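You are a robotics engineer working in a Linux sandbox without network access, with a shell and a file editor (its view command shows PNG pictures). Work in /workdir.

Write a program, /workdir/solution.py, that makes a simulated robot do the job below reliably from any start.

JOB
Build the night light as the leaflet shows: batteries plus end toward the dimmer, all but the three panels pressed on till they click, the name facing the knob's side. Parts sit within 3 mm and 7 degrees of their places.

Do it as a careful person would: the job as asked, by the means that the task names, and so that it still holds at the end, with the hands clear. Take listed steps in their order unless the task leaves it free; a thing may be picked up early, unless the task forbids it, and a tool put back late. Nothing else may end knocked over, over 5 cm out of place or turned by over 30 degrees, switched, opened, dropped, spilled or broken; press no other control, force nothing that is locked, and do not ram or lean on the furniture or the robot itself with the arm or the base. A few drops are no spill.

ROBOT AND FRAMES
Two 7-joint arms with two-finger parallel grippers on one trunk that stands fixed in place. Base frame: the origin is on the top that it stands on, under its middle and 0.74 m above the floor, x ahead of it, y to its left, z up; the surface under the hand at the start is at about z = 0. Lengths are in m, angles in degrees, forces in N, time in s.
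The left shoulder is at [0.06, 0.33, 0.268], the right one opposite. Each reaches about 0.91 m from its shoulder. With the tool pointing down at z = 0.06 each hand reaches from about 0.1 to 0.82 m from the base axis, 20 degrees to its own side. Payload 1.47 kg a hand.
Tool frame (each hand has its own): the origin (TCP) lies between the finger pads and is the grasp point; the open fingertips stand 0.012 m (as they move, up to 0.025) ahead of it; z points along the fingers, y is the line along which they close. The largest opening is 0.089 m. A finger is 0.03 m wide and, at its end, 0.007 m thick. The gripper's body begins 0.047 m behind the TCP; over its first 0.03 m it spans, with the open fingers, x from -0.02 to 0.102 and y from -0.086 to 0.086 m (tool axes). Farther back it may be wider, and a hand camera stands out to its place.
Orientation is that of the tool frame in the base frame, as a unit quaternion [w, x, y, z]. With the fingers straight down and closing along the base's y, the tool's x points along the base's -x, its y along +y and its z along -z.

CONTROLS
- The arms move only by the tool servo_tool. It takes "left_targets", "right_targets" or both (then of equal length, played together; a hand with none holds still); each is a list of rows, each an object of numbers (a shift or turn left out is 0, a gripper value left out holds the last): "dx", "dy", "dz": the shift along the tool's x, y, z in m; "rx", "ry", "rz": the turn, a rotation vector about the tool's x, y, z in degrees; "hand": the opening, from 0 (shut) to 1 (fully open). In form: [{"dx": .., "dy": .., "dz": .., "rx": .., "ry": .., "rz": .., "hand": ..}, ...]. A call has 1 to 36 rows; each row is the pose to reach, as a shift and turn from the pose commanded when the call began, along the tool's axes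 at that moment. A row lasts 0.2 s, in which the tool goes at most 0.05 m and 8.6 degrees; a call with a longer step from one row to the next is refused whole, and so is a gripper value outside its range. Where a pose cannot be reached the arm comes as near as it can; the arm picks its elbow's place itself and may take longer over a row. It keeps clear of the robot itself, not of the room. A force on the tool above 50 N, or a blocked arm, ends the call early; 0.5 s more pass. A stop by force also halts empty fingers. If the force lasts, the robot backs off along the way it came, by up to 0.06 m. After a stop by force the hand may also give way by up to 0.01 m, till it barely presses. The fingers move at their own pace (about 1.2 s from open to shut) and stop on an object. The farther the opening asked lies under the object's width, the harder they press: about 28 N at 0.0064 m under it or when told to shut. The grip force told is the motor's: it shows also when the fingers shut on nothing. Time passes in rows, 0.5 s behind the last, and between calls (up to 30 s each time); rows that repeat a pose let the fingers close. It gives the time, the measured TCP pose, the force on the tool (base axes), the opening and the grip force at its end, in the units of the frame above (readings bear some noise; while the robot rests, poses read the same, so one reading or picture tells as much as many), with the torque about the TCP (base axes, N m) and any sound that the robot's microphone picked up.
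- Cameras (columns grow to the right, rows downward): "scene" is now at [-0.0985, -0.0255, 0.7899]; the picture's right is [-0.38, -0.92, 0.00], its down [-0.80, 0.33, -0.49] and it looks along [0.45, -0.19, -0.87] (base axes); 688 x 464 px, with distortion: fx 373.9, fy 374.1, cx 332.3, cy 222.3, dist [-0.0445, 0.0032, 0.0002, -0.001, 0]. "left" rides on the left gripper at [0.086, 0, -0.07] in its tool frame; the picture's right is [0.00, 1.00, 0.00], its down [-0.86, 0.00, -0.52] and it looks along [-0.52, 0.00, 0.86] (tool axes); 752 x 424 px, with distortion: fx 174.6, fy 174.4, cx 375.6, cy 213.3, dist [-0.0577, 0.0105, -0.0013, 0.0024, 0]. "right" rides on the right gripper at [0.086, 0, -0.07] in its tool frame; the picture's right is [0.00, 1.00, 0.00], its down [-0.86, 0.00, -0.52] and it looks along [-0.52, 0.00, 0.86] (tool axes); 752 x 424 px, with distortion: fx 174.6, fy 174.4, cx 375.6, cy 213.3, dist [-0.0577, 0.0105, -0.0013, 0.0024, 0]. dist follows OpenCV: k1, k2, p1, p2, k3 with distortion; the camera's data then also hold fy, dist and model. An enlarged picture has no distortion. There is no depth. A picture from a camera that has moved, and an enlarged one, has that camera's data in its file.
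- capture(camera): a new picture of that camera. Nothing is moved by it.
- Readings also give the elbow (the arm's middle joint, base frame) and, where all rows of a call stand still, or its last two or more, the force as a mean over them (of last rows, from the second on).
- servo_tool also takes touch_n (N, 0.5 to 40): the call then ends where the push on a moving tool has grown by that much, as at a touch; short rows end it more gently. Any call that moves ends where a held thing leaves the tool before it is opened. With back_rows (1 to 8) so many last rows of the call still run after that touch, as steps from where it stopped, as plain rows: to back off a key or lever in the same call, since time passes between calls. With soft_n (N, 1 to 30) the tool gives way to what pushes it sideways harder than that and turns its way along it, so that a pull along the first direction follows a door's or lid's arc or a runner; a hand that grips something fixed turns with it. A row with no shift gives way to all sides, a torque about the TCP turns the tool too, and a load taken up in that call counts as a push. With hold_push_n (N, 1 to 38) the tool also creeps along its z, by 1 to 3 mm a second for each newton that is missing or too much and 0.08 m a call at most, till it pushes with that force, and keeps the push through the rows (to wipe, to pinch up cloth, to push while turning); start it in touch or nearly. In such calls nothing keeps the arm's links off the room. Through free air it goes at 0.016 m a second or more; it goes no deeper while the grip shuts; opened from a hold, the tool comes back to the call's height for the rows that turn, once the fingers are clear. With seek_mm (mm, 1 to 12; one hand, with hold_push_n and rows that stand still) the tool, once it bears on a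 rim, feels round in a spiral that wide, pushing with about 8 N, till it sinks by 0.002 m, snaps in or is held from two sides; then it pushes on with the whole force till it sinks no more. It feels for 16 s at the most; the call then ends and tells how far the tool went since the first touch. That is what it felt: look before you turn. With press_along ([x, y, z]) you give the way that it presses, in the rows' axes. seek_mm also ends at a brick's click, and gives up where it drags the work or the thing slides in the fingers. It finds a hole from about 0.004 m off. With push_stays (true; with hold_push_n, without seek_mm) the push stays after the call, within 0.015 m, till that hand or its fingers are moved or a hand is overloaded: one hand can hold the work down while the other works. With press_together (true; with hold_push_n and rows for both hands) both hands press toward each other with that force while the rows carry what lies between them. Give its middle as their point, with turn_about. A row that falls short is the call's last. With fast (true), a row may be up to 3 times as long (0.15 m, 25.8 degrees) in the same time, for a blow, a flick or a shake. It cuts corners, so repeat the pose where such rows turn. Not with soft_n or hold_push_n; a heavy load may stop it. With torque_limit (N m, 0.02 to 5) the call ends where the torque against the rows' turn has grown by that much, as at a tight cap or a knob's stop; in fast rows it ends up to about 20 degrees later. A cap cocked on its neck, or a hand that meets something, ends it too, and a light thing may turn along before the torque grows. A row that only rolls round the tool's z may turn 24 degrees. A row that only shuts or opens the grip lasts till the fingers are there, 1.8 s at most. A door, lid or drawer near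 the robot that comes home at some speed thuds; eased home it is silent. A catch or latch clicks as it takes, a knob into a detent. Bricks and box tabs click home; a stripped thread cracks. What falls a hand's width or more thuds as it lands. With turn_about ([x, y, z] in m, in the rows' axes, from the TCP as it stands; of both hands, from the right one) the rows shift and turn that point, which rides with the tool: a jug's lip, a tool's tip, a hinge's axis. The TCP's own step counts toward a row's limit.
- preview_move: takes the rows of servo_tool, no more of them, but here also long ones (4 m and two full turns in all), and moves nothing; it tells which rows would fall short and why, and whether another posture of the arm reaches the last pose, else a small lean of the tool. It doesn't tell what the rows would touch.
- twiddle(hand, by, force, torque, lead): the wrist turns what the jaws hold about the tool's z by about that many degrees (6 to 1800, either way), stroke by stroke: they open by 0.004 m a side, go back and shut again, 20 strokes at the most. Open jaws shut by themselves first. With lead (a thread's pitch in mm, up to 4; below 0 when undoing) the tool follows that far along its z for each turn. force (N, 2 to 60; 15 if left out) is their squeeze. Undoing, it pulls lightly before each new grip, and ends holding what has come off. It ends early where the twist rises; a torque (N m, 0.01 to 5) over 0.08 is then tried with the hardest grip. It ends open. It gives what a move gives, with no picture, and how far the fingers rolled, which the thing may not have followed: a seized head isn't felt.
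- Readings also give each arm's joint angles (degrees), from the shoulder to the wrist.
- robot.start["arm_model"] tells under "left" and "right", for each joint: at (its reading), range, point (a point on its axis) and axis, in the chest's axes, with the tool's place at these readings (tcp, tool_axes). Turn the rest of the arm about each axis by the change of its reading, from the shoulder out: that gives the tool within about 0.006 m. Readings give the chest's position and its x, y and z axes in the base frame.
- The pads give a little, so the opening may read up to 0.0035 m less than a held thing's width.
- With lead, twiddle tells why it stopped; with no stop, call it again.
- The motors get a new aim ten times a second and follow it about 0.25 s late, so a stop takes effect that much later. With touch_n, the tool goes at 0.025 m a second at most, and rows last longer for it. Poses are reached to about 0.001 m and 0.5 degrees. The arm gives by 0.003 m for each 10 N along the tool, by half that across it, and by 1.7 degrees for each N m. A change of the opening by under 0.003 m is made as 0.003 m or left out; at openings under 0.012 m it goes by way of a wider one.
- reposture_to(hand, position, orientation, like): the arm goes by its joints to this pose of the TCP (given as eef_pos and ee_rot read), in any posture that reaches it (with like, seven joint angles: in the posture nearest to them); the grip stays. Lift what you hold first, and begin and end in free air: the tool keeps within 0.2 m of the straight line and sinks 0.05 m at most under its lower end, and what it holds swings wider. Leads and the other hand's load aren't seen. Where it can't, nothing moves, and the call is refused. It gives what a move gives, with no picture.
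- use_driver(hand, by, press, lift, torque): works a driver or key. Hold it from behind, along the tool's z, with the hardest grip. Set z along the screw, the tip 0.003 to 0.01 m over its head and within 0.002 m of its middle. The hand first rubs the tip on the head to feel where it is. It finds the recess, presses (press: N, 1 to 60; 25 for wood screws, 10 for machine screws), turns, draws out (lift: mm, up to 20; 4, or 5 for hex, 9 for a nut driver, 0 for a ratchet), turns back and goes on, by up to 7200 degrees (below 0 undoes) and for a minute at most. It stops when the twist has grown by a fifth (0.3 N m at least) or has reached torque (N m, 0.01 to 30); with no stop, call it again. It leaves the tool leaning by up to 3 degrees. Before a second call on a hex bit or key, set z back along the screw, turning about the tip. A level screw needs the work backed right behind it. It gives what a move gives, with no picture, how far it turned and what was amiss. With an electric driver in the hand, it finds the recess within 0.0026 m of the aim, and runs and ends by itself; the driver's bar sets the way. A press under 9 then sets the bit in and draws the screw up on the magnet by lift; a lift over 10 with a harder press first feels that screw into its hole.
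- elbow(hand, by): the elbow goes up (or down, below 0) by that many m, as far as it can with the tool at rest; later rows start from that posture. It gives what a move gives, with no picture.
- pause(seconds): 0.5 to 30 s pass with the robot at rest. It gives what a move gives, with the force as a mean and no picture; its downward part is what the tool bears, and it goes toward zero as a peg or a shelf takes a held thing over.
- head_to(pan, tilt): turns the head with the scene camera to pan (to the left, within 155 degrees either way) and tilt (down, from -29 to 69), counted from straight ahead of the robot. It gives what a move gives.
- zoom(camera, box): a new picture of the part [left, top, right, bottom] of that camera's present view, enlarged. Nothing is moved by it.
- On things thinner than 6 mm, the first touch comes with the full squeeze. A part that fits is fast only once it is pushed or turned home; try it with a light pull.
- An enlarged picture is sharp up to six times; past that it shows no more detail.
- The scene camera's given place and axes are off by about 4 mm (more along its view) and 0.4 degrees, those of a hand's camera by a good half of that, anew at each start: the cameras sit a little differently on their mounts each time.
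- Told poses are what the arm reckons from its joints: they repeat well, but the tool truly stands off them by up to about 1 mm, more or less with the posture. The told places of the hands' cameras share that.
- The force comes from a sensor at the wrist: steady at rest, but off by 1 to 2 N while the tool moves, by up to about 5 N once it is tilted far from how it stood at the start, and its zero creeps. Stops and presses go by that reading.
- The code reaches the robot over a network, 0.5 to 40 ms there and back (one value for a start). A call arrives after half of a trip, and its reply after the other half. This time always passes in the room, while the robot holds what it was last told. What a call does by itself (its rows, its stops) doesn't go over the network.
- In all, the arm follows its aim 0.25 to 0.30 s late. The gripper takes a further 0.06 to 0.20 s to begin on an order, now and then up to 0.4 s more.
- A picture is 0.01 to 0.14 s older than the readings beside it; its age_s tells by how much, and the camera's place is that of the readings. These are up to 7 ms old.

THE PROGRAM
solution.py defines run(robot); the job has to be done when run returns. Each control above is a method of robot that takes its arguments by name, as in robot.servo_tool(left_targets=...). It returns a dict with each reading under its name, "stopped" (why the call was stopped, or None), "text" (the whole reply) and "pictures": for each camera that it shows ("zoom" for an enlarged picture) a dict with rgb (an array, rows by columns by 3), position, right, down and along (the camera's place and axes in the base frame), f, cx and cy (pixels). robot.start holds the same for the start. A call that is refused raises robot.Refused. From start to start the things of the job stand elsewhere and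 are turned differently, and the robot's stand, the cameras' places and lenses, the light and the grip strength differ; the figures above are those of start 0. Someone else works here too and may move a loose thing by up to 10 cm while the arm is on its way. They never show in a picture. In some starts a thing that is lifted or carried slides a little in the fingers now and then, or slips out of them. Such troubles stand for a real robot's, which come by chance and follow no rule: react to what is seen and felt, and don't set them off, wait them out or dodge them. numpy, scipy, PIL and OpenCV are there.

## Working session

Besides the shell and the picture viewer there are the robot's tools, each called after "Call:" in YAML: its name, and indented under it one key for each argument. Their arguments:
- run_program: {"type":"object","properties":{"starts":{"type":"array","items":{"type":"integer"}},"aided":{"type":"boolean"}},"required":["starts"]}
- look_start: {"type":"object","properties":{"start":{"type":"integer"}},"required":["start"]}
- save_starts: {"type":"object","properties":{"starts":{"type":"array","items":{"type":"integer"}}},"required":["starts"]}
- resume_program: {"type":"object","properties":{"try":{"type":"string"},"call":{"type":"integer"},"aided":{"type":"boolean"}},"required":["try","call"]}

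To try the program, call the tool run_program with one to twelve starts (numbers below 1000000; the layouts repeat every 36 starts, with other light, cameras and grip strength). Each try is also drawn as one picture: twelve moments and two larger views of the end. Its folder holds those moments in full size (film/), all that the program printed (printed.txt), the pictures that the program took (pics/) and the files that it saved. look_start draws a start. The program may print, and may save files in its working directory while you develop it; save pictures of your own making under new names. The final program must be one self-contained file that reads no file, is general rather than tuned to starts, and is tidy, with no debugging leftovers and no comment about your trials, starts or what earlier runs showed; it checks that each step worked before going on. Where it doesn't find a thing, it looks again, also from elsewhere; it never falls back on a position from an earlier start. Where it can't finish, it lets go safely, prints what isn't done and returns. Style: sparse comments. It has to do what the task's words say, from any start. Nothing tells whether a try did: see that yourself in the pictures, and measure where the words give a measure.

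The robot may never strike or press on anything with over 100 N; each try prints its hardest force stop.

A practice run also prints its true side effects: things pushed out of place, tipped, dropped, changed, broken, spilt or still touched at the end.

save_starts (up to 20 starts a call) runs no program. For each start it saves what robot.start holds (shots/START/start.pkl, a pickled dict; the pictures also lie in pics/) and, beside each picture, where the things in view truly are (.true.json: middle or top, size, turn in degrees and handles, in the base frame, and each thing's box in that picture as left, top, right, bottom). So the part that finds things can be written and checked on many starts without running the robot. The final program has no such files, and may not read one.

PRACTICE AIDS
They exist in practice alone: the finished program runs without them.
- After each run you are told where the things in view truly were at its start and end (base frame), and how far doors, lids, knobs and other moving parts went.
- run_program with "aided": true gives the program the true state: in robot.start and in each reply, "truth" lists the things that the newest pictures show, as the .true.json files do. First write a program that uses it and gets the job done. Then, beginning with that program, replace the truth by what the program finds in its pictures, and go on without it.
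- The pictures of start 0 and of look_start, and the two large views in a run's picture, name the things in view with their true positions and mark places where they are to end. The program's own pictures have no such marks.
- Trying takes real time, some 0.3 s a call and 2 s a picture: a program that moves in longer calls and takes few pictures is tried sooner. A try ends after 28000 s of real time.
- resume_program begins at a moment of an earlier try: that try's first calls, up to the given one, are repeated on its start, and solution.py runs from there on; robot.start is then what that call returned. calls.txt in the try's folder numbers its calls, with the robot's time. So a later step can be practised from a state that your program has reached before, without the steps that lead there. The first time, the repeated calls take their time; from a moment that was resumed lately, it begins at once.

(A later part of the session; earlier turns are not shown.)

```bash
cd /workdir; for f in exp/dbg.py exp/drop.py exp/mode_panels.py exp/mode_collect.py dev/build.py dev/brief.py dev/show.py dev/vw.py dev/cases.py dev/t_tumble.py dev/mock.py dev/mock2.py dev/sub.py dev/env.py dev/mont.py; do echo "#### $f"; cat $f; done
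```

```text
#### exp/dbg.py


import pickle, time
np.set_printoptions(precision=2, suppress=True, linewidth=170)
LEVEL = 2
LOG = open('log.txt', 'w'); _print = print
def print(*a):
    _print(*a); log('PRINT', *a)
NAMES={'night light base':'base','wooden cover':'cover','white light strip':'strip','dimmer knob':'knob','pink star panel':'star','yellow moon panel':'moon','blue name panel':'name','panel stand':'stand','battery board':'board','leaflet':'leaflet'}
DBG = dict(calls=0, truth={}, pics=0, t=0)
def log(*a, level=1):
    if level <= LEVEL: _print(f"[{DBG['calls']}/{DBG['pics']}]", *a, flush=True, file=LOG)
_call = Body.call
def call(self, control, **kw):
    DBG['calls'] += 1
    try: r = _call(self, control, **kw)
    except Trouble as t:
        log('REFUSED', control, kw.get('hand'), np.round(kw.get('like', 0)), {h: np.degrees(q).round() for h, q in self.room.posture.items()}, t); raise
    if r.get('heard'): log('HEARD', r['heard'])
    if r.get('stopped'): log('STOPPED', control, r['stopped'][:75], {h: self.tool[h][:3, 3].round(3) for h in HANDS if self.room.load[h]}, level=1)
    if control in ('zoom', 'capture'):
        DBG['pics'] += 1
        if 'truth' in r: DBG['truth'] = r['truth']
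    return r
Body.call = call
_view = Eyes.view
def view(self, camera, picture, fingers=False):
    v = _view(self, camera, picture, fingers)
    pickle.dump(dict(jpg=cv2.imencode('.png', np.uint8(v.rgb))[1], pose=v.pose, focal=v.focal, centre=v.centre, clear=np.packbits(v.clear > .5), camera=camera, tool=dict(self.body.tool), poses=dict(self.room.poses), load=dict(self.room.load), built=list(self.room.built), done=list(self.room.done), opening=dict(self.room.opening), posture=dict(self.room.posture), truth=DBG['truth']), open(f"v{DBG['pics']}.pkl", 'wb'))
    return v
Eyes.view = view
HALF = {'base': 0, 'cover': 18, 'strip': 6.8, 'knob': 8.5, 'star': 41, 'moon': 41, 'name': 55, **dict.fromkeys(CELLS, 7), 'stand': 8.5, 'board': 4.5}
def report(tag, who, name, hand=None):
    room, body = who.room, who.body
    pose = body.tool[hand] @ room.load[hand][1] if hand else room.poses[name]
    T = [t for t in DBG['truth'] if NAMES.get(t['name'], CELLS[0] if t['name'] == 'battery' else None) == (CELLS[0] if name in CELLS else name)]
    line = f'  {tag} {name} {np.round(pose[:3, 3] * 1e3, 1)} {yaw_of(pose):.1f}'
    if T and tag not in ('aimed', 'released'):
        mid = apply(pose, [0, 0, HALF[name] * MM]); t = min(T, key=lambda t: np.linalg.norm(t['centre'] - mid))
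        line += f" err {np.round((mid - t['centre']) @ levelled(pose, 0)[:3, :3] * 1e3, 1)[:2 if name == 'base' else 3]} {wrap(yaw_of(pose) - t['yaw']):.1f} tilt {t.get('tilt')}"
    log(line, level=1 if T or tag == 'stock' else 2)
#### exp/drop.py


# debug: lets parts fall once
RNG = np.random.default_rng()
def arm_drops(names, lift=0.55):
    DBG['drops'] = {n: 'lift' if RNG.random() < lift else 'travel' for n in names}
def _drop(body, hand):
    name = body.room.load[hand][0]; DBG['drops'].pop(name)
    log('DROP', name, body.tool[hand][:3, 3].round(3), round(lean_of(body.tool[hand])))
    body.grip(hand, body.room.opening[hand] + 0.005); body.call('pause', seconds=0.5); body.grip(hand, 0)
    raise Trouble('left the tool')
_rise = Job.rise
def rise(self, hand):
    load = self.room.load[hand]
    if load and DBG.get('drops', {}).get(load[0]) == 'lift':
        self.body.nudge(hand, RNG.uniform(0.01, 0.11) * UP); _drop(self.body, hand)
    _rise(self, hand)
Job.rise = rise
_travel = Body.travel
def travel(self, hand, goal):
    load = self.room.load[hand]
    if load and DBG.get('drops', {}).get(load[0]) == 'travel':
        way = self.room.way(hand, goal)
        if way:
            nodes = [self.room.posture[hand], *way]; u = RNG.uniform(0.1, len(way)); i = int(u)
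            for q in [*nodes[1:i + 1], nodes[i] + (u - i) * (nodes[i + 1] - nodes[i])]:
                for p in np.linspace(self.room.posture[hand], q, int(np.abs(q - self.room.posture[hand])[:6].max()) + 2)[1:]:
                    tool = self.room.arms[hand].tool_at(p)[0]; x, y, z, w = Rotation.from_matrix(tool[:3, :3]).as_quat().tolist()
                    self.call("reposture_to", hand=hand, position=tool[:3, 3].tolist(), orientation=[w, x, y, z], like=np.degrees(p).tolist())
            _drop(self, hand)
    _travel(self, hand, goal)
Body.travel = travel
_print = lambda *a, _p=_print, **k: _p(*a, **k) if k or not str(a[0]).startswith('Trouble') else None
#### exp/mode_panels.py
ORDER = ("cover", "knob", *PANELS)
arm_drops(["knob", *PANELS])
def build(self):
    self.survey()
    for name in ORDER:
        if not self.fit_in(name) and name == 'cover': return
Job.build = build
#### exp/mode_collect.py
ORDER = ("cover", "knob", *PANELS)
def build(self):
    self.survey()
    if not self.fit_in('cover'): return
    for name in ("knob", *PANELS):
        arm_drops([name])
        for k in range(4):
            try: self.advance(name)
            except Trouble as t:
                log('PRINT', t); self.recover()
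                if not DBG['drops']: break
        for h in HANDS: self.park(h)
        self.finder.missing.discard(name)
        self.eyes.overview(); n0 = DBG['pics']
        T = [t for t in self.body.call('capture', camera='scene')['truth'] if NAMES.get(t['name']) == name]
        if T:
            mid = np.r_[T[0]['centre'][:2], 0.02] + np.r_[RNG.normal(size=2) * 0.01, 0]
            try: V = self.look_round(mid)
            except Trouble as t: log('PRINT', t); V = []
            log('CASE', name, n0, DBG['pics'], len(V), mid.round(4).tolist(), T[0])
Job.build = build
#### dev/build.py
import sys,glob
files=sorted(glob.glob('/workdir/src/*.py'))+sys.argv[1:]
open('/workdir/solution.py','w').write(''.join(open(f).read() for f in files))
#### dev/brief.py
import sys,re,glob
for R in sorted(glob.glob(f'/workdir/runs/{sys.argv[1]}*')):
    out=[]; 
    for l in open(R+'/log.txt'):
        m=re.match(r'\[(\d+)/(\d+)\] +(.*)',l)
        if not m: continue
        c,p,t=m.groups(); t=t.replace(' battery','').replace('the ','')
        if t.startswith('plan'):
            w=t.replace('[',' ').replace(']',' ').split(); out.append(f"|{w[1]}:{w[2][0]}{float(w[3]):.0f}"+(f"t{w[-1]}" if w[-1]!='0' else ''))
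        elif t.startswith('rests'): out.append(t.split()[2])
        elif t.startswith('DROP'): out.append(f"\n  DROP@{p} z{t.replace('[',' ').replace(']',' ').split()[4]}")
        elif t.startswith('PRINT'): out.append(f"<{p}:"+re.sub(r'Trouble: |stopped( in row \d+)? \(\w+ hand\): |; commanded.*|\.$','',t[6:])[:48]+'>') if 'Trouble: left tool' not in t else 0
        elif t.startswith('HEARD') and 'snap' not in t and 'click' not in t: out.append(t[6:])
        elif t.startswith(('posture','REFUSED')): out.append(t[:8])
        elif t.startswith(('shove','drag')): out.append(t[:40])
    print('==',R.split('/')[-1],' '.join(out))
#### dev/show.py
import sys,re
run,start,n=sys.argv[1],sys.argv[2],int(sys.argv[3]); skip=sys.argv[4] if len(sys.argv)>4 else 'recognise|aim error|load [a-z ]+\['
L=open(f'/workdir/runs/{run}/log.txt').read().split('\n'); i=next(k for k,l in enumerate(L) if re.search(start,l)); L=[l for l in L[i:] if not re.search(skip,l)]
L=[l for k,l in enumerate(L) if ' down ' not in l or k+2>=len(L) or ' down ' not in L[k+2] or ' down ' not in L[k+1]]
for l in L[:n]: print(re.sub(r'(\.\d)\d',r'\1',re.sub(r' +',' ',l).replace('[ ','[').replace(' ]',']'))[:170] if '/' in l[:9] and not re.search(r' \d\.\d+[/ ]\d',l) else re.sub(r' +',' ',l).replace('[ ','[')[:170])
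#### dev/vw.py
from env import *
def load(run,n):
    d=pickle.load(open(glob.glob(f'/workdir/runs/{run}/v{n}.pkl')[0],'rb')); rgb=cv2.imdecode(d['jpg'],1)
    v=View(np.float32(rgb),d['pose'],d['focal'],d['centre']); v.rough=d['camera']=='scene'; v.clear=np.float32(np.unpackbits(d['clear'])[:rgb.shape[0]*rgb.shape[1]].reshape(rgb.shape[:2])); return v,d
class FB: pass
def finder_of(d):
    R=Room({}); R.poses=dict(d['poses']); R.load=dict(d['load']); R.built=list(d['built']); R.done=list(d.get('done',[])); R.opening=d['opening']
    e=FB(); e.room=R; e.body=FB(); e.body.tool=d['tool']; return Finder(e)
def log(*a,level=1): print(*a)
def report(*a): pass
import env; env.log=log; env.report=report
def draw(v,d,wires=True):
    im=np.ascontiguousarray(np.uint8(v.rgb*(.6+.4*v.clear[...,None]))[:,:,::-1])
    if wires:
        G=dict(d['poses']); G.update({l[0]:d['tool'][h]@l[1] for h,l in d['load'].items() if l})
        for n,P in G.items():
            o=outline_in(v,SOLIDS[n],P,[(SOLIDS[m],Q) for m,Q in G.items() if m!=n]) if n not in ('leaflet','table') else None
            if o:
                for p in v.pixels(apply(P,o['point'])): cv2.circle(im,tuple(np.int32(p*8)),10,(0,255,0),-1,cv2.LINE_AA,3)
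    return im
if __name__=='__main__':
    run,cols,sc=sys.argv[1],int(sys.argv[2]),float(sys.argv[3]); ims=[]
    for n in sys.argv[4:]:
        im=draw(*load(run,n.rstrip('r')),not n.endswith('r')); cv2.putText(im,n,(5,22),0,.8,(0,0,255),2); ims.append(im)
    mont(ims,'/workdir/pics/m.png',cols,sc)
#### dev/cases.py
from vw import *
import re,ast
def cases(prefix):
    out=[]
    for R in sorted(glob.glob(f'/workdir/runs/{prefix}*')):
        for l in open(R+'/log.txt'):
            m=re.search(r'CASE (\w+) (\d+) (\d+) (\d+) (\[.*?\]) (\{.*\})',l)
            if m: out.append(dict(run=R.split('/')[-1],name=m[1],scene=list(range(int(m[2])-5,int(m[2])+1)),hand=list(range(int(m[3])-int(m[4])+1,int(m[3])+1)),mid=np.array(ast.literal_eval(m[5])),truth=ast.literal_eval(m[6])))
    return out
def crop(v,c,im=None,size=250,r=.075):
    im=np.uint8(v.rgb)[:,:,::-1] if im is None else im; p=v.pixels(np.array(c)); h=r*v.focal/np.linalg.norm(v.eye-c)
    return cv2.warpAffine(im,np.array([[size/2/h,0,size/2-p[0]*size/2/h],[0,size/2/h,size/2-p[1]*size/2/h]]),(size,size))
if __name__=='__main__':
    ims=[]
    for c in cases(sys.argv[1]):
        if c['name']=='knob' or c['truth'].get('tilt',0)<3: continue
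        for n in c['hand'][:2]:
            v,d=load(c['run'],n); im=crop(v,c['truth']['centre'],size=210); cv2.putText(im,f"{c['run'][-2:]} {c['name']} {c['truth'].get('tilt')}",(3,14),0,.5,(0,0,255),1); ims.append(im)
    mont(ims,'/workdir/pics/m.png',6,1)
#### dev/t_tumble.py
from cases import *
from multiprocessing import Pool
HALF={'star':41,'moon':41,'name':55}
def one(c):
    t0=time.time(); V=[load(c['run'],n) for n in c['hand']]; d=V[0][1]; V=[v for v,_ in V]; F=finder_of(d); name=c['name']
    for v in V: v.hide_solids(SOLIDS['leaflet'],d['poses']['leaflet'])
    S=tumbled(V,name,c['mid']); t1=time.time(); U=[]
    for s in S:
        if all(min(gap_between(s,u)[1],gap_between(s@flat(0,0,0,180),u)[1])>12 for u in U): U.append(s)
    fits=[F.fit(V,name,s,LOOSE,(6,4,2,1)) for s in U[:6]]; b=max(fits,key=lambda f:f.score*f.count**.1)
    e=(apply(b.pose,[0,0,HALF[name]*MM])-c['truth']['centre'])*1e3
    return f"{c['run'][-2:]} {name} n{len(V)} u{len(U)} {[round(float(f.score),2) for f in fits]} err {e.round(1)} tilt {np.degrees(np.arccos(b.pose[2,2])):.1f}/{c['truth']['tilt']} {t1-t0:.1f}s {time.time()-t1:.1f}s",b.pose
if __name__=='__main__':
    C=[c for c in cases('024') if c['name'] in PANELS]; R=Pool(2).map(one,C)
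    for r in R: print(r[0])
    pickle.dump([(c,r[1]) for c,r in zip(C,R)],open('fallen.pkl','wb'))
#### dev/mock.py
from env import *
import env, traceback
from multiprocessing import Pool
OUT=[]
def log(*a,level=1):
    if a[0]=='plan': OUT.append(f'{a[1][:2]}:{a[2][0]}{a[3]:.0f}'+(f'/t{a[5]}' if a[5] else ''))
env.log=log; env.report=lambda *a:None; env.print=lambda s:OUT.append('<'+s.replace('Trying again: ','')+'>')
class Rob:
    class Refused(Exception): pass
    def __init__(s,n): s.start=start_of(n)
def mock(s,fall=None):
    job=Job(Rob(s)); B,R,F=job.body,job.room,job.finder; T=true_poses(truth(s)); T['table']=pickle.load(open('/workdir/dev/tables.pkl','rb'))[s]
    st=dict(calls=0,gap=1,fall=fall)
    def setq(h,q): R.posture[h]=q; B.tool[h]=R.arms[h].tool_at(q)[0]
    for h in HANDS: setq(h,R.posture[h])
    def call(control,**k):
        st['calls']+=1; rep=dict(text='',stopped=None)
        if control=='reposture_to':
            h=k['hand']; q=np.radians(k['like']); g=R.clearance(h,np.linspace(R.posture[h],q,8),R.opening[h],R.load[h]).min(); st['gap']=min(st['gap'],g); setq(h,q)
            if R.load[h] and st['fall'] and R.load[h][0]==st['fall'][0]:
                T[st['fall'][0]]=st['fall'][1]; st['fall']=None; R.opening[h]=0; rep['stopped']='left the tool'
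        if control=='servo_tool':
            h='left' if 'left_targets' in k else 'right'; T0=B.tool[h]
            for r in k[h+'_targets']:
                if 'hand' in r:
                    R.opening[h]=r['hand']*.089 if r['hand'] or not st.get('pick') else job.grasp.width; continue
                v=np.array([r[x] for x in ROW_KEYS]); v[3:]=np.radians(v[3:]); q=R.posture_near(h,T0@twist(v),R.posture[h])
                if q is None: rep['text']='out of reach'; break
                setq(h,q); g=R.clearance(h,q[None],R.opening[h],None,touching=list(R.poses))[0]; st['gap']=min(st['gap'],g)
        return rep
    B.call=call
    def survey():
        R.poses.update({n:T[n] for n in ('table','leaflet')}); F.missing.update(THINGS)
    def take_stock(v):
        for n in F.missing&set(T): R.poses[n]=T[n]; F.missing.remove(n)
    def bear_down(h,aim,force,depth,till_click=False):
        B.slide(h,aim); B.clicks+=till_click; return 0.0
    job.survey=survey; F.take_stock=take_stock; job.bear_down=bear_down
    for m in ('spot','measure_lying','measure_load','measure_anchor','confirm'): setattr(F,m,lambda *a:None)
    job.eyes.zoom_on=job.eyes.overview=lambda *a:None; job.eyes.calibrate=lambda h:job.eyes.calibrated.add(h)
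    pick=job.pick
    def pick2(n):
        st['pick']=True
        try: pick(n)
        finally: st['pick']=False
    job.pick=pick2
    sa=job.step_aside
    def sa2(h,reaches,low=0.):
        r=sa(h,reaches,low)
        if abs(np.linalg.norm(r[0])-reaches[0])>1e-4 or r[1]!=low: OUT.append(f'aside{np.linalg.norm(r[0])*1e3:.0f},{r[1]*1e3:.0f}')
        return r
    job.step_aside=sa2
    return job,st,T
def one(s):
    OUT.clear(); t0=time.time(); job,st,T=mock(s)
    try:
        job.build()
        for h in HANDS: job.park(h)
    except Exception: OUT.append(traceback.format_exc()[-400:])
    return f'{s:2d} '+' '.join(OUT)[:700]+f" | {len(job.room.done)} gap {st['gap']*1e3:.0f} calls {st['calls']} {time.time()-t0:.0f}s"
if __name__=='__main__':
    for l in Pool(2).imap(one,list(map(int,sys.argv[1:])) or range(36)): print(l,flush=True)
#### dev/mock2.py
from mock import *
def setup(a):
    s,name,kind=a; rng=np.random.default_rng(s*7+len(name)+kind)
    OUT.clear(); t0=time.time(); job,st,T=mock(s); R=job.room
    job.survey(); job.search(set())
    for n in ORDER[:ORDER.index(name)]: R.poses[n]=R.seat(n); R.built.append(n); R.done.append(n)
    rest={0:tipped(-90,2),1:tipped(90,2)}[kind] if name in PANELS else [tipped(90,10.7),tipped(180,17)][kind] if name=='knob' else np.eye(4)
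    a0=R.poses.pop(name)[:2,3]; b0=R.seat(name)[:2,3]
    for k in range(300):
        p=a0+(b0-a0)*rng.uniform()**2+rng.normal(size=2)*.04; P=flat(*p,0,rng.uniform(0,360))@rest
        b=balls_round(name)
        if box_gaps(apply(P,b[:,:3])[None],b[:,3],R.boxes())[0]>0: break
    gap=box_gaps(apply(P,b[:,:3])[None],b[:,3],R.boxes())[0]; R.poses[name]=P
    return job,st,p,gap
def two(a):
    s,name,kind=a; t0=time.time(); job,st,p,gap=setup(a)
    n0=[0]; rec=job.recover
    def recover():
        n0[0]+=1
        if n0[0]>2: raise StopIteration
        rec()
    job.recover=recover
    try: ok=job.fit_in(name)
    except StopIteration: ok=False
    except Exception: ok=None; OUT.append(traceback.format_exc()[-400:])
    return f'{s:2d} {name} {kind} {ok} at {p.round(2)} free {gap*1e3:.0f} '+' '.join(dict.fromkeys(OUT))[:150]+f" gap {st['gap']*1e3:.0f} {time.time()-t0:.0f}s"
if __name__=='__main__':
    names=sys.argv[1].split(','); S=range(int(sys.argv[2]),int(sys.argv[3]))
    for l in Pool(2).imap(two,[(s,names[s%len(names)].replace('cell',CELLS[0]),(s//len(names))%2) for s in S]): print(l,flush=True)
#### dev/sub.py
import glob
def _p(p): return '/workdir/'+p if '/' in p else glob.glob(f'/workdir/src/{p}*.py')[0]
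def sub(p,a,b):
    p=_p(p); s=open(p).read(); assert s.count(a)==1,(p,a,s.count(a)); open(p,'w').write(s.replace(a,b))
def between(p,a,b,new):
    p=_p(p); s=open(p).read(); i=s.index(a); j=s.index(b,i+1) if b else len(s); open(p,'w').write(s[:i]+new+s[j:])
#### dev/env.py
import sys,glob,pickle,time,json; sys.path.insert(0,'/workdir/dev')
for _f in sorted(glob.glob('/workdir/src/*.py')): exec(compile(open(_f).read(),_f,'exec'))
from lay import truth
from mont import mont
np.set_printoptions(precision=2,suppress=True,linewidth=170)
NAMES={'night light base':'base','wooden cover':'cover','white light strip':'strip','dimmer knob':'knob','pink star panel':'star','yellow moon panel':'moon','blue name panel':'name','panel stand':'stand','battery board':'board','leaflet':'leaflet'}
def true_poses(T):
    P={}; cells=list(CELLS)
    for t in T:
        n=cells.pop(0) if t['name']=='battery' else NAMES.get(t['name'])
        if n: P[n]=flat(*t['centre'][:2],0.006 if n in CELLS else 0.005 if n in PANELS else 0,t['yaw'])
    return P
def start_of(s): return pickle.load(open(f'/workdir/shots/{s}/start.pkl','rb'))
def room_of(s):
    st=start_of(s); R=Room({h:Arm(st['arm_model'][h],np.array(st['chest position'])) for h in HANDS}); R.poses=true_poses(truth(s)); R.poses['table']=pickle.load(open('/workdir/dev/tables.pkl','rb'))[s]
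    for h in HANDS: R.posture[h]=np.radians(st[h+'_joint angles']); R.opening[h]=.089
    return R
#### dev/mont.py
import sys,cv2,numpy as np
def mont(files,out,cols=2,scale=1.0):
    ims=[cv2.imread(f) if isinstance(f,str) else f for f in files]
    H=max(i.shape[0] for i in ims);W=max(i.shape[1] for i in ims)
    T=[]
    for f,i in zip(files,ims):
        t=np.zeros((H,W,3),np.uint8);t[:i.shape[0],:i.shape[1]]=i
        if scale!=1: t=cv2.resize(t,None,fx=scale,fy=scale,interpolation=cv2.INTER_AREA if scale<1 else cv2.INTER_CUBIC)
        if isinstance(f,str): cv2.putText(t,f.split('/')[-1][:-4],(4,14),0,.45,(0,0,255),1)
        T.append(t)
    while len(T)%cols:T.append(np.zeros_like(T[0]))
    cv2.imwrite(out,np.vstack([np.hstack(T[i:i+cols]) for i in range(0,len(T),cols)]))
if __name__=='__main__':
    mont(sys.argv[4:],sys.argv[1],int(sys.argv[2]),float(sys.argv[3]))
```

```bash
cd /workdir; grep -h "confirm" runs/019*/log.txt runs/021*/log.txt runs/022*/log.txt runs/024*/log.txt | sed -E 's/^\[[0-9/]+\] +confirm //; s/ +/ /g; s/\[ /[/; s/(\.[0-9])[0-9]( |\])/\1\2/g' | sort | awk '{printf "%s%s", $0, (NR%2? "   |   ":"\n")}'; ls runs | tail -32 | tr '\n' ' '; du -sh runs; df -h . | tail -1
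```

```text
first battery 0.8 62 [-0.7 -0.1 6.2 0.0 0.8 -0.5]   |   first battery 0.9 63 [-0.9 0.0 6.4 -0.1 0.5 -0.4 ]
first battery 0.9 66 [-0.8 -0.0 6.6 0.0 1.0 0.1]   |   first battery 0.9 66 [-1. -0.0 6.1 0.1 0.4 0.1]
first battery 0.9 67 [-0.6 -0.0 6.4 -0.0 0.9 0.1]   |   first battery 0.9 71 [-0.5 0.0 6.6 -0.0 0.9 -0.2]
first battery 0.9 71 [-0.6 0.0 6.5 -0.1 0.5 0.1 ]   |   first battery 0.9 72 [0.9 -0.0 6.2 -0.1 -1.9 -0.2]
first battery 0.9 72 [1.8 0.4 7.1 0.0 1.6 -0.1]   |   first battery 0.9 76 [0.7 -0.1 6.6 0.1 -1.5 -0.0]
first battery 0.9 77 [0.2 -0.4 6.1 0.1 0.1 0.0]   |   first battery 1.0 73 [-0.7 0.2 7.1 -0.1 1.3 0.1]
first battery 1.0 75 [1.0 -0.1 5.9 0.1 -0.9 -0.1 ]   |   first battery 1.0 78 [0.9 0.0 6.4 0.1 -0.4 0.3 ]
knob 0.6 24 [-0.0 -1.6 2.6 -0.2 -0.3 -0.1]   |   knob 0.7 31 [-0.1 0.4 1.2 -0.0 -1.2 0.0]
knob 0.7 45 [0.7 -0.1 1.2 0.4 0.6 -0.1 ]   |   knob 0.8 28 [0.0 0.7 2.9 0.2 0.3 -0.0]
knob 0.8 31 [-0.0 -0.5 1.8 -0.0 0.7 0.1]   |   knob 0.8 32 [0.9 -0.1 1.5 0.1 0.2 0.1 ]
knob 0.8 40 [-0.2 -0.3 -0.4 0.9 1.7 0.1]   |   knob 0.8 47 [0.1 -0.1 0.6 0.0 -1.0 0.0]
knob 0.9 36 [-0.3 0.7 0.7 0.5 -0.6 -0.1]   |   knob 0.9 43 [-0.2 0.4 2.4 -0.2 0.4 0.0]
knob 0.9 53 [0.1 0.2 -0.4 0.1 -0.8 0.1]   |   knob 0.9 56 [0.0 -0.0 0.5 0.3 1.0 -0.0]
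knob 0.9 56 [0.3 -0.1 0.4 -0.4 -1.2 -0.0]   |   moon 0.3 25 [-1.9 -0.0 -0.8 0.3 -2.0 0.7]
moon 0.7 51 [-1.0 0.5 -0.5 0.5 0.3 -0.1]   |   moon 0.8 52 [-0.4 -0.2 0.1 0.3 0.4 -0.3]
moon 0.9 42 [-0.0 -0. -0.4 -0.0 -0.2 0.0]   |   moon 0.9 58 [0.4 0.1 -0.5 -0.4 0.2 -0.0]
moon 0.9 60 [0.5 -0.1 -0.6 0.1 0.1 1.0]   |   moon 0.9 63 [-0.0 -0.0 -0.9 -0.2 -0.3 0.5]
moon 0.9 65 [-0.4 0.1 -0.4 -0.4 1.1 -0.1]   |   moon 0.9 68 [0.2 -0.2 -1.0 0.0 -0.0 0.2]
moon 0.9 74 [-0.0 1.2 0.4 -0.1 0.0 0.6]   |   moon 1.0 48 [-0.0 -0.0 -0.0 -0.8 0.8 0.0]
name 0.8 51 [-7.8 -1.3 -2.1 -0.1 -10.8 1.6]   |   name 0.9 102 [-0.2 0.3 0.1 0.1 0.0 0.0]
name 0.9 52 [-0.4 -0.2 -0.4 -0.0 -0.5 -0.5]   |   name 0.9 65 [-0.4 0.3 -0.2 -0.0 -0.4 -0.1]
name 0.9 79 [-1.1 -0.0 0.3 0.0 -1.0 -0.1]   |   name 0.9 80 [-0.2 -0.0 0.0 -0.1 -0.1 0.0]
name 0.9 81 [-0.5 -0.8 -0.3 0.1 -0.0 0.5 ]   |   name 0.9 87 [-0.9 0.9 1.0 0.4 -0.4 0.0]
name 0.9 98 [-1.0 0.6 0.1 0.2 -0.7 -0.2]   |   name 1.0 71 [0.3 0.1 -0.0 0.0 -0.2 -0.0]
name 1.0 81 [-0.3 0.0 -0.0 0.0 -0.2 -0.0]   |   second battery 0.9 69 [1.0 -0.0 6.6 -0.1 -0.9 -0.0]
second battery 0.9 73 [-0.8 0.0 5.8 0.0 0.8 -0.6]   |   second battery 0.9 75 [-0.5 -0.0 6.7 -0.2 0.3 0.1]
second battery 0.9 77 [-0.6 0.0 5.9 -0.0 1.8 -0.1]   |   second battery 0.9 81 [-0.5 0.1 6.4 0.0 1.6 -0.1]
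second battery 0.9 81 [-0.7 0.1 6.9 -0.0 2.8 0.1]   |   second battery 1.0 73 [0.7 -0.1 5.9 0.1 -0.5 -0.1]
second battery 1.0 75 [0.4 -0.2 6.6 0.0 0.3 -0.2]   |   second battery 1.0 76 [-0.8 0.1 6.3 0.1 1.7 -0.1]
second battery 1.0 76 [-0.9 -0.0 6.4 -0.0 1.3 0.0]   |   second battery 1.0 76 [-0.9 0.2 6.6 -0.1 1.4 0.1]
second battery 1.0 76 [0.7 0.0 6.9 0.0 -0.4 0.1]   |   second battery 1.0 82 [-0.7 0.1 6.8 -0.0 2.4 -0.0]
star 0.9 105 [0.2 0.6 -0.0 0.4 -0.5 0.0]   |   star 0.9 108 [0.1 -0.2 -0.3 0.1 0.0 -0.2]
star 0.9 92 [0.1 0.3 -0.4 0.2 -0.3 0.0]   |   star 0.9 94 [0.8 -0.2 0.6 -0.4 -0.0 -0.1]
star 0.9 99 [0.2 -0.4 0.1 -1. -0.0 0.3 ]   |   star 0.9 99 [0.5 -0.4 0.0 0.2 -0.3 0.3]
star 1.0 106 [0.0 -0.0 -0.2 0.0 0.0 -0.0]   |   star 1.0 131 [0.8 0.3 0.5 0.6 -0.0 -0.1 ]
star 1.0 67 [0.6 0.3 -0.3 3.0 0.0 -0.1]   |   star 1.0 94 [-0.0 0.6 -0.4 -0. -0.3 -0.0]
star 1.0 95 [-0.1 0.0 -0.2 -0.9 -0.1 -0.0]   |   star 1.0 97 [-0.3 -0.1 0.1 -0.7 -0.6 -0.2]
star 1.0 97 [0.5 0.2 -0.3 -0.9 -0.1 -0.1]   |   strip 1.0 236 [0.1 -0.1 0.7 0.3 -0.6 -0.0]
strip 1.0 269 [-0.2 0.1 1.5 0.1 0.1 -0.1]   |   strip 1.0 269 [-0.5 -0.4 1.1 0.0 0.1 0.1]
strip 1.0 269 [-0.5 0.0 0.9 -0.0 0.4 0.0]   |   strip 1.0 269 [-0.7 0. 0.0 0.1 0.5 -0.2]
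strip 1.0 269 [0.3 0.3 1.0 0.2 -0.2 -0.3 ]   |   strip 1.0 270 [-0.4 0.1 1.0 -0.4 0.0 -0.1]
strip 1.0 271 [-0.1 0.2 0.4 0.4 0.4 -0.2]   |   strip 1.0 271 [-0.2 0.0 0.0 -0.2 -0.5 0.0]
strip 1.0 271 [0.0 -0.2 1.0 0. -0.3 -0.0]   |   strip 1.0 271 [0.1 -0.1 1.0 0.3 0.0 -0.3]
strip 1.0 271 [0.1 0.3 0.9 -0.0 -0.3 -0.2]   |   strip 1.0 271 [0.3 -0.1 0.7 0.2 -0.4 0.2]
016_start8 017_start8 018_start1 018_start10 018_start3 018_start7 019_start0 019_start1 019_start10 019_start2 019_start3 019_start4 019_start5 019_start7 020_start27 021_start10 021_start13 021_start27 021_start3 021_start4 021_start7 022_start12 022_start15 022_start16 022_start17 023_start12 024_start18 024_start19 024_start20 024_start21 024_start22 024_start23 2.8G	runs
/dev/vda        252G  4.4G   77G   6% /
```

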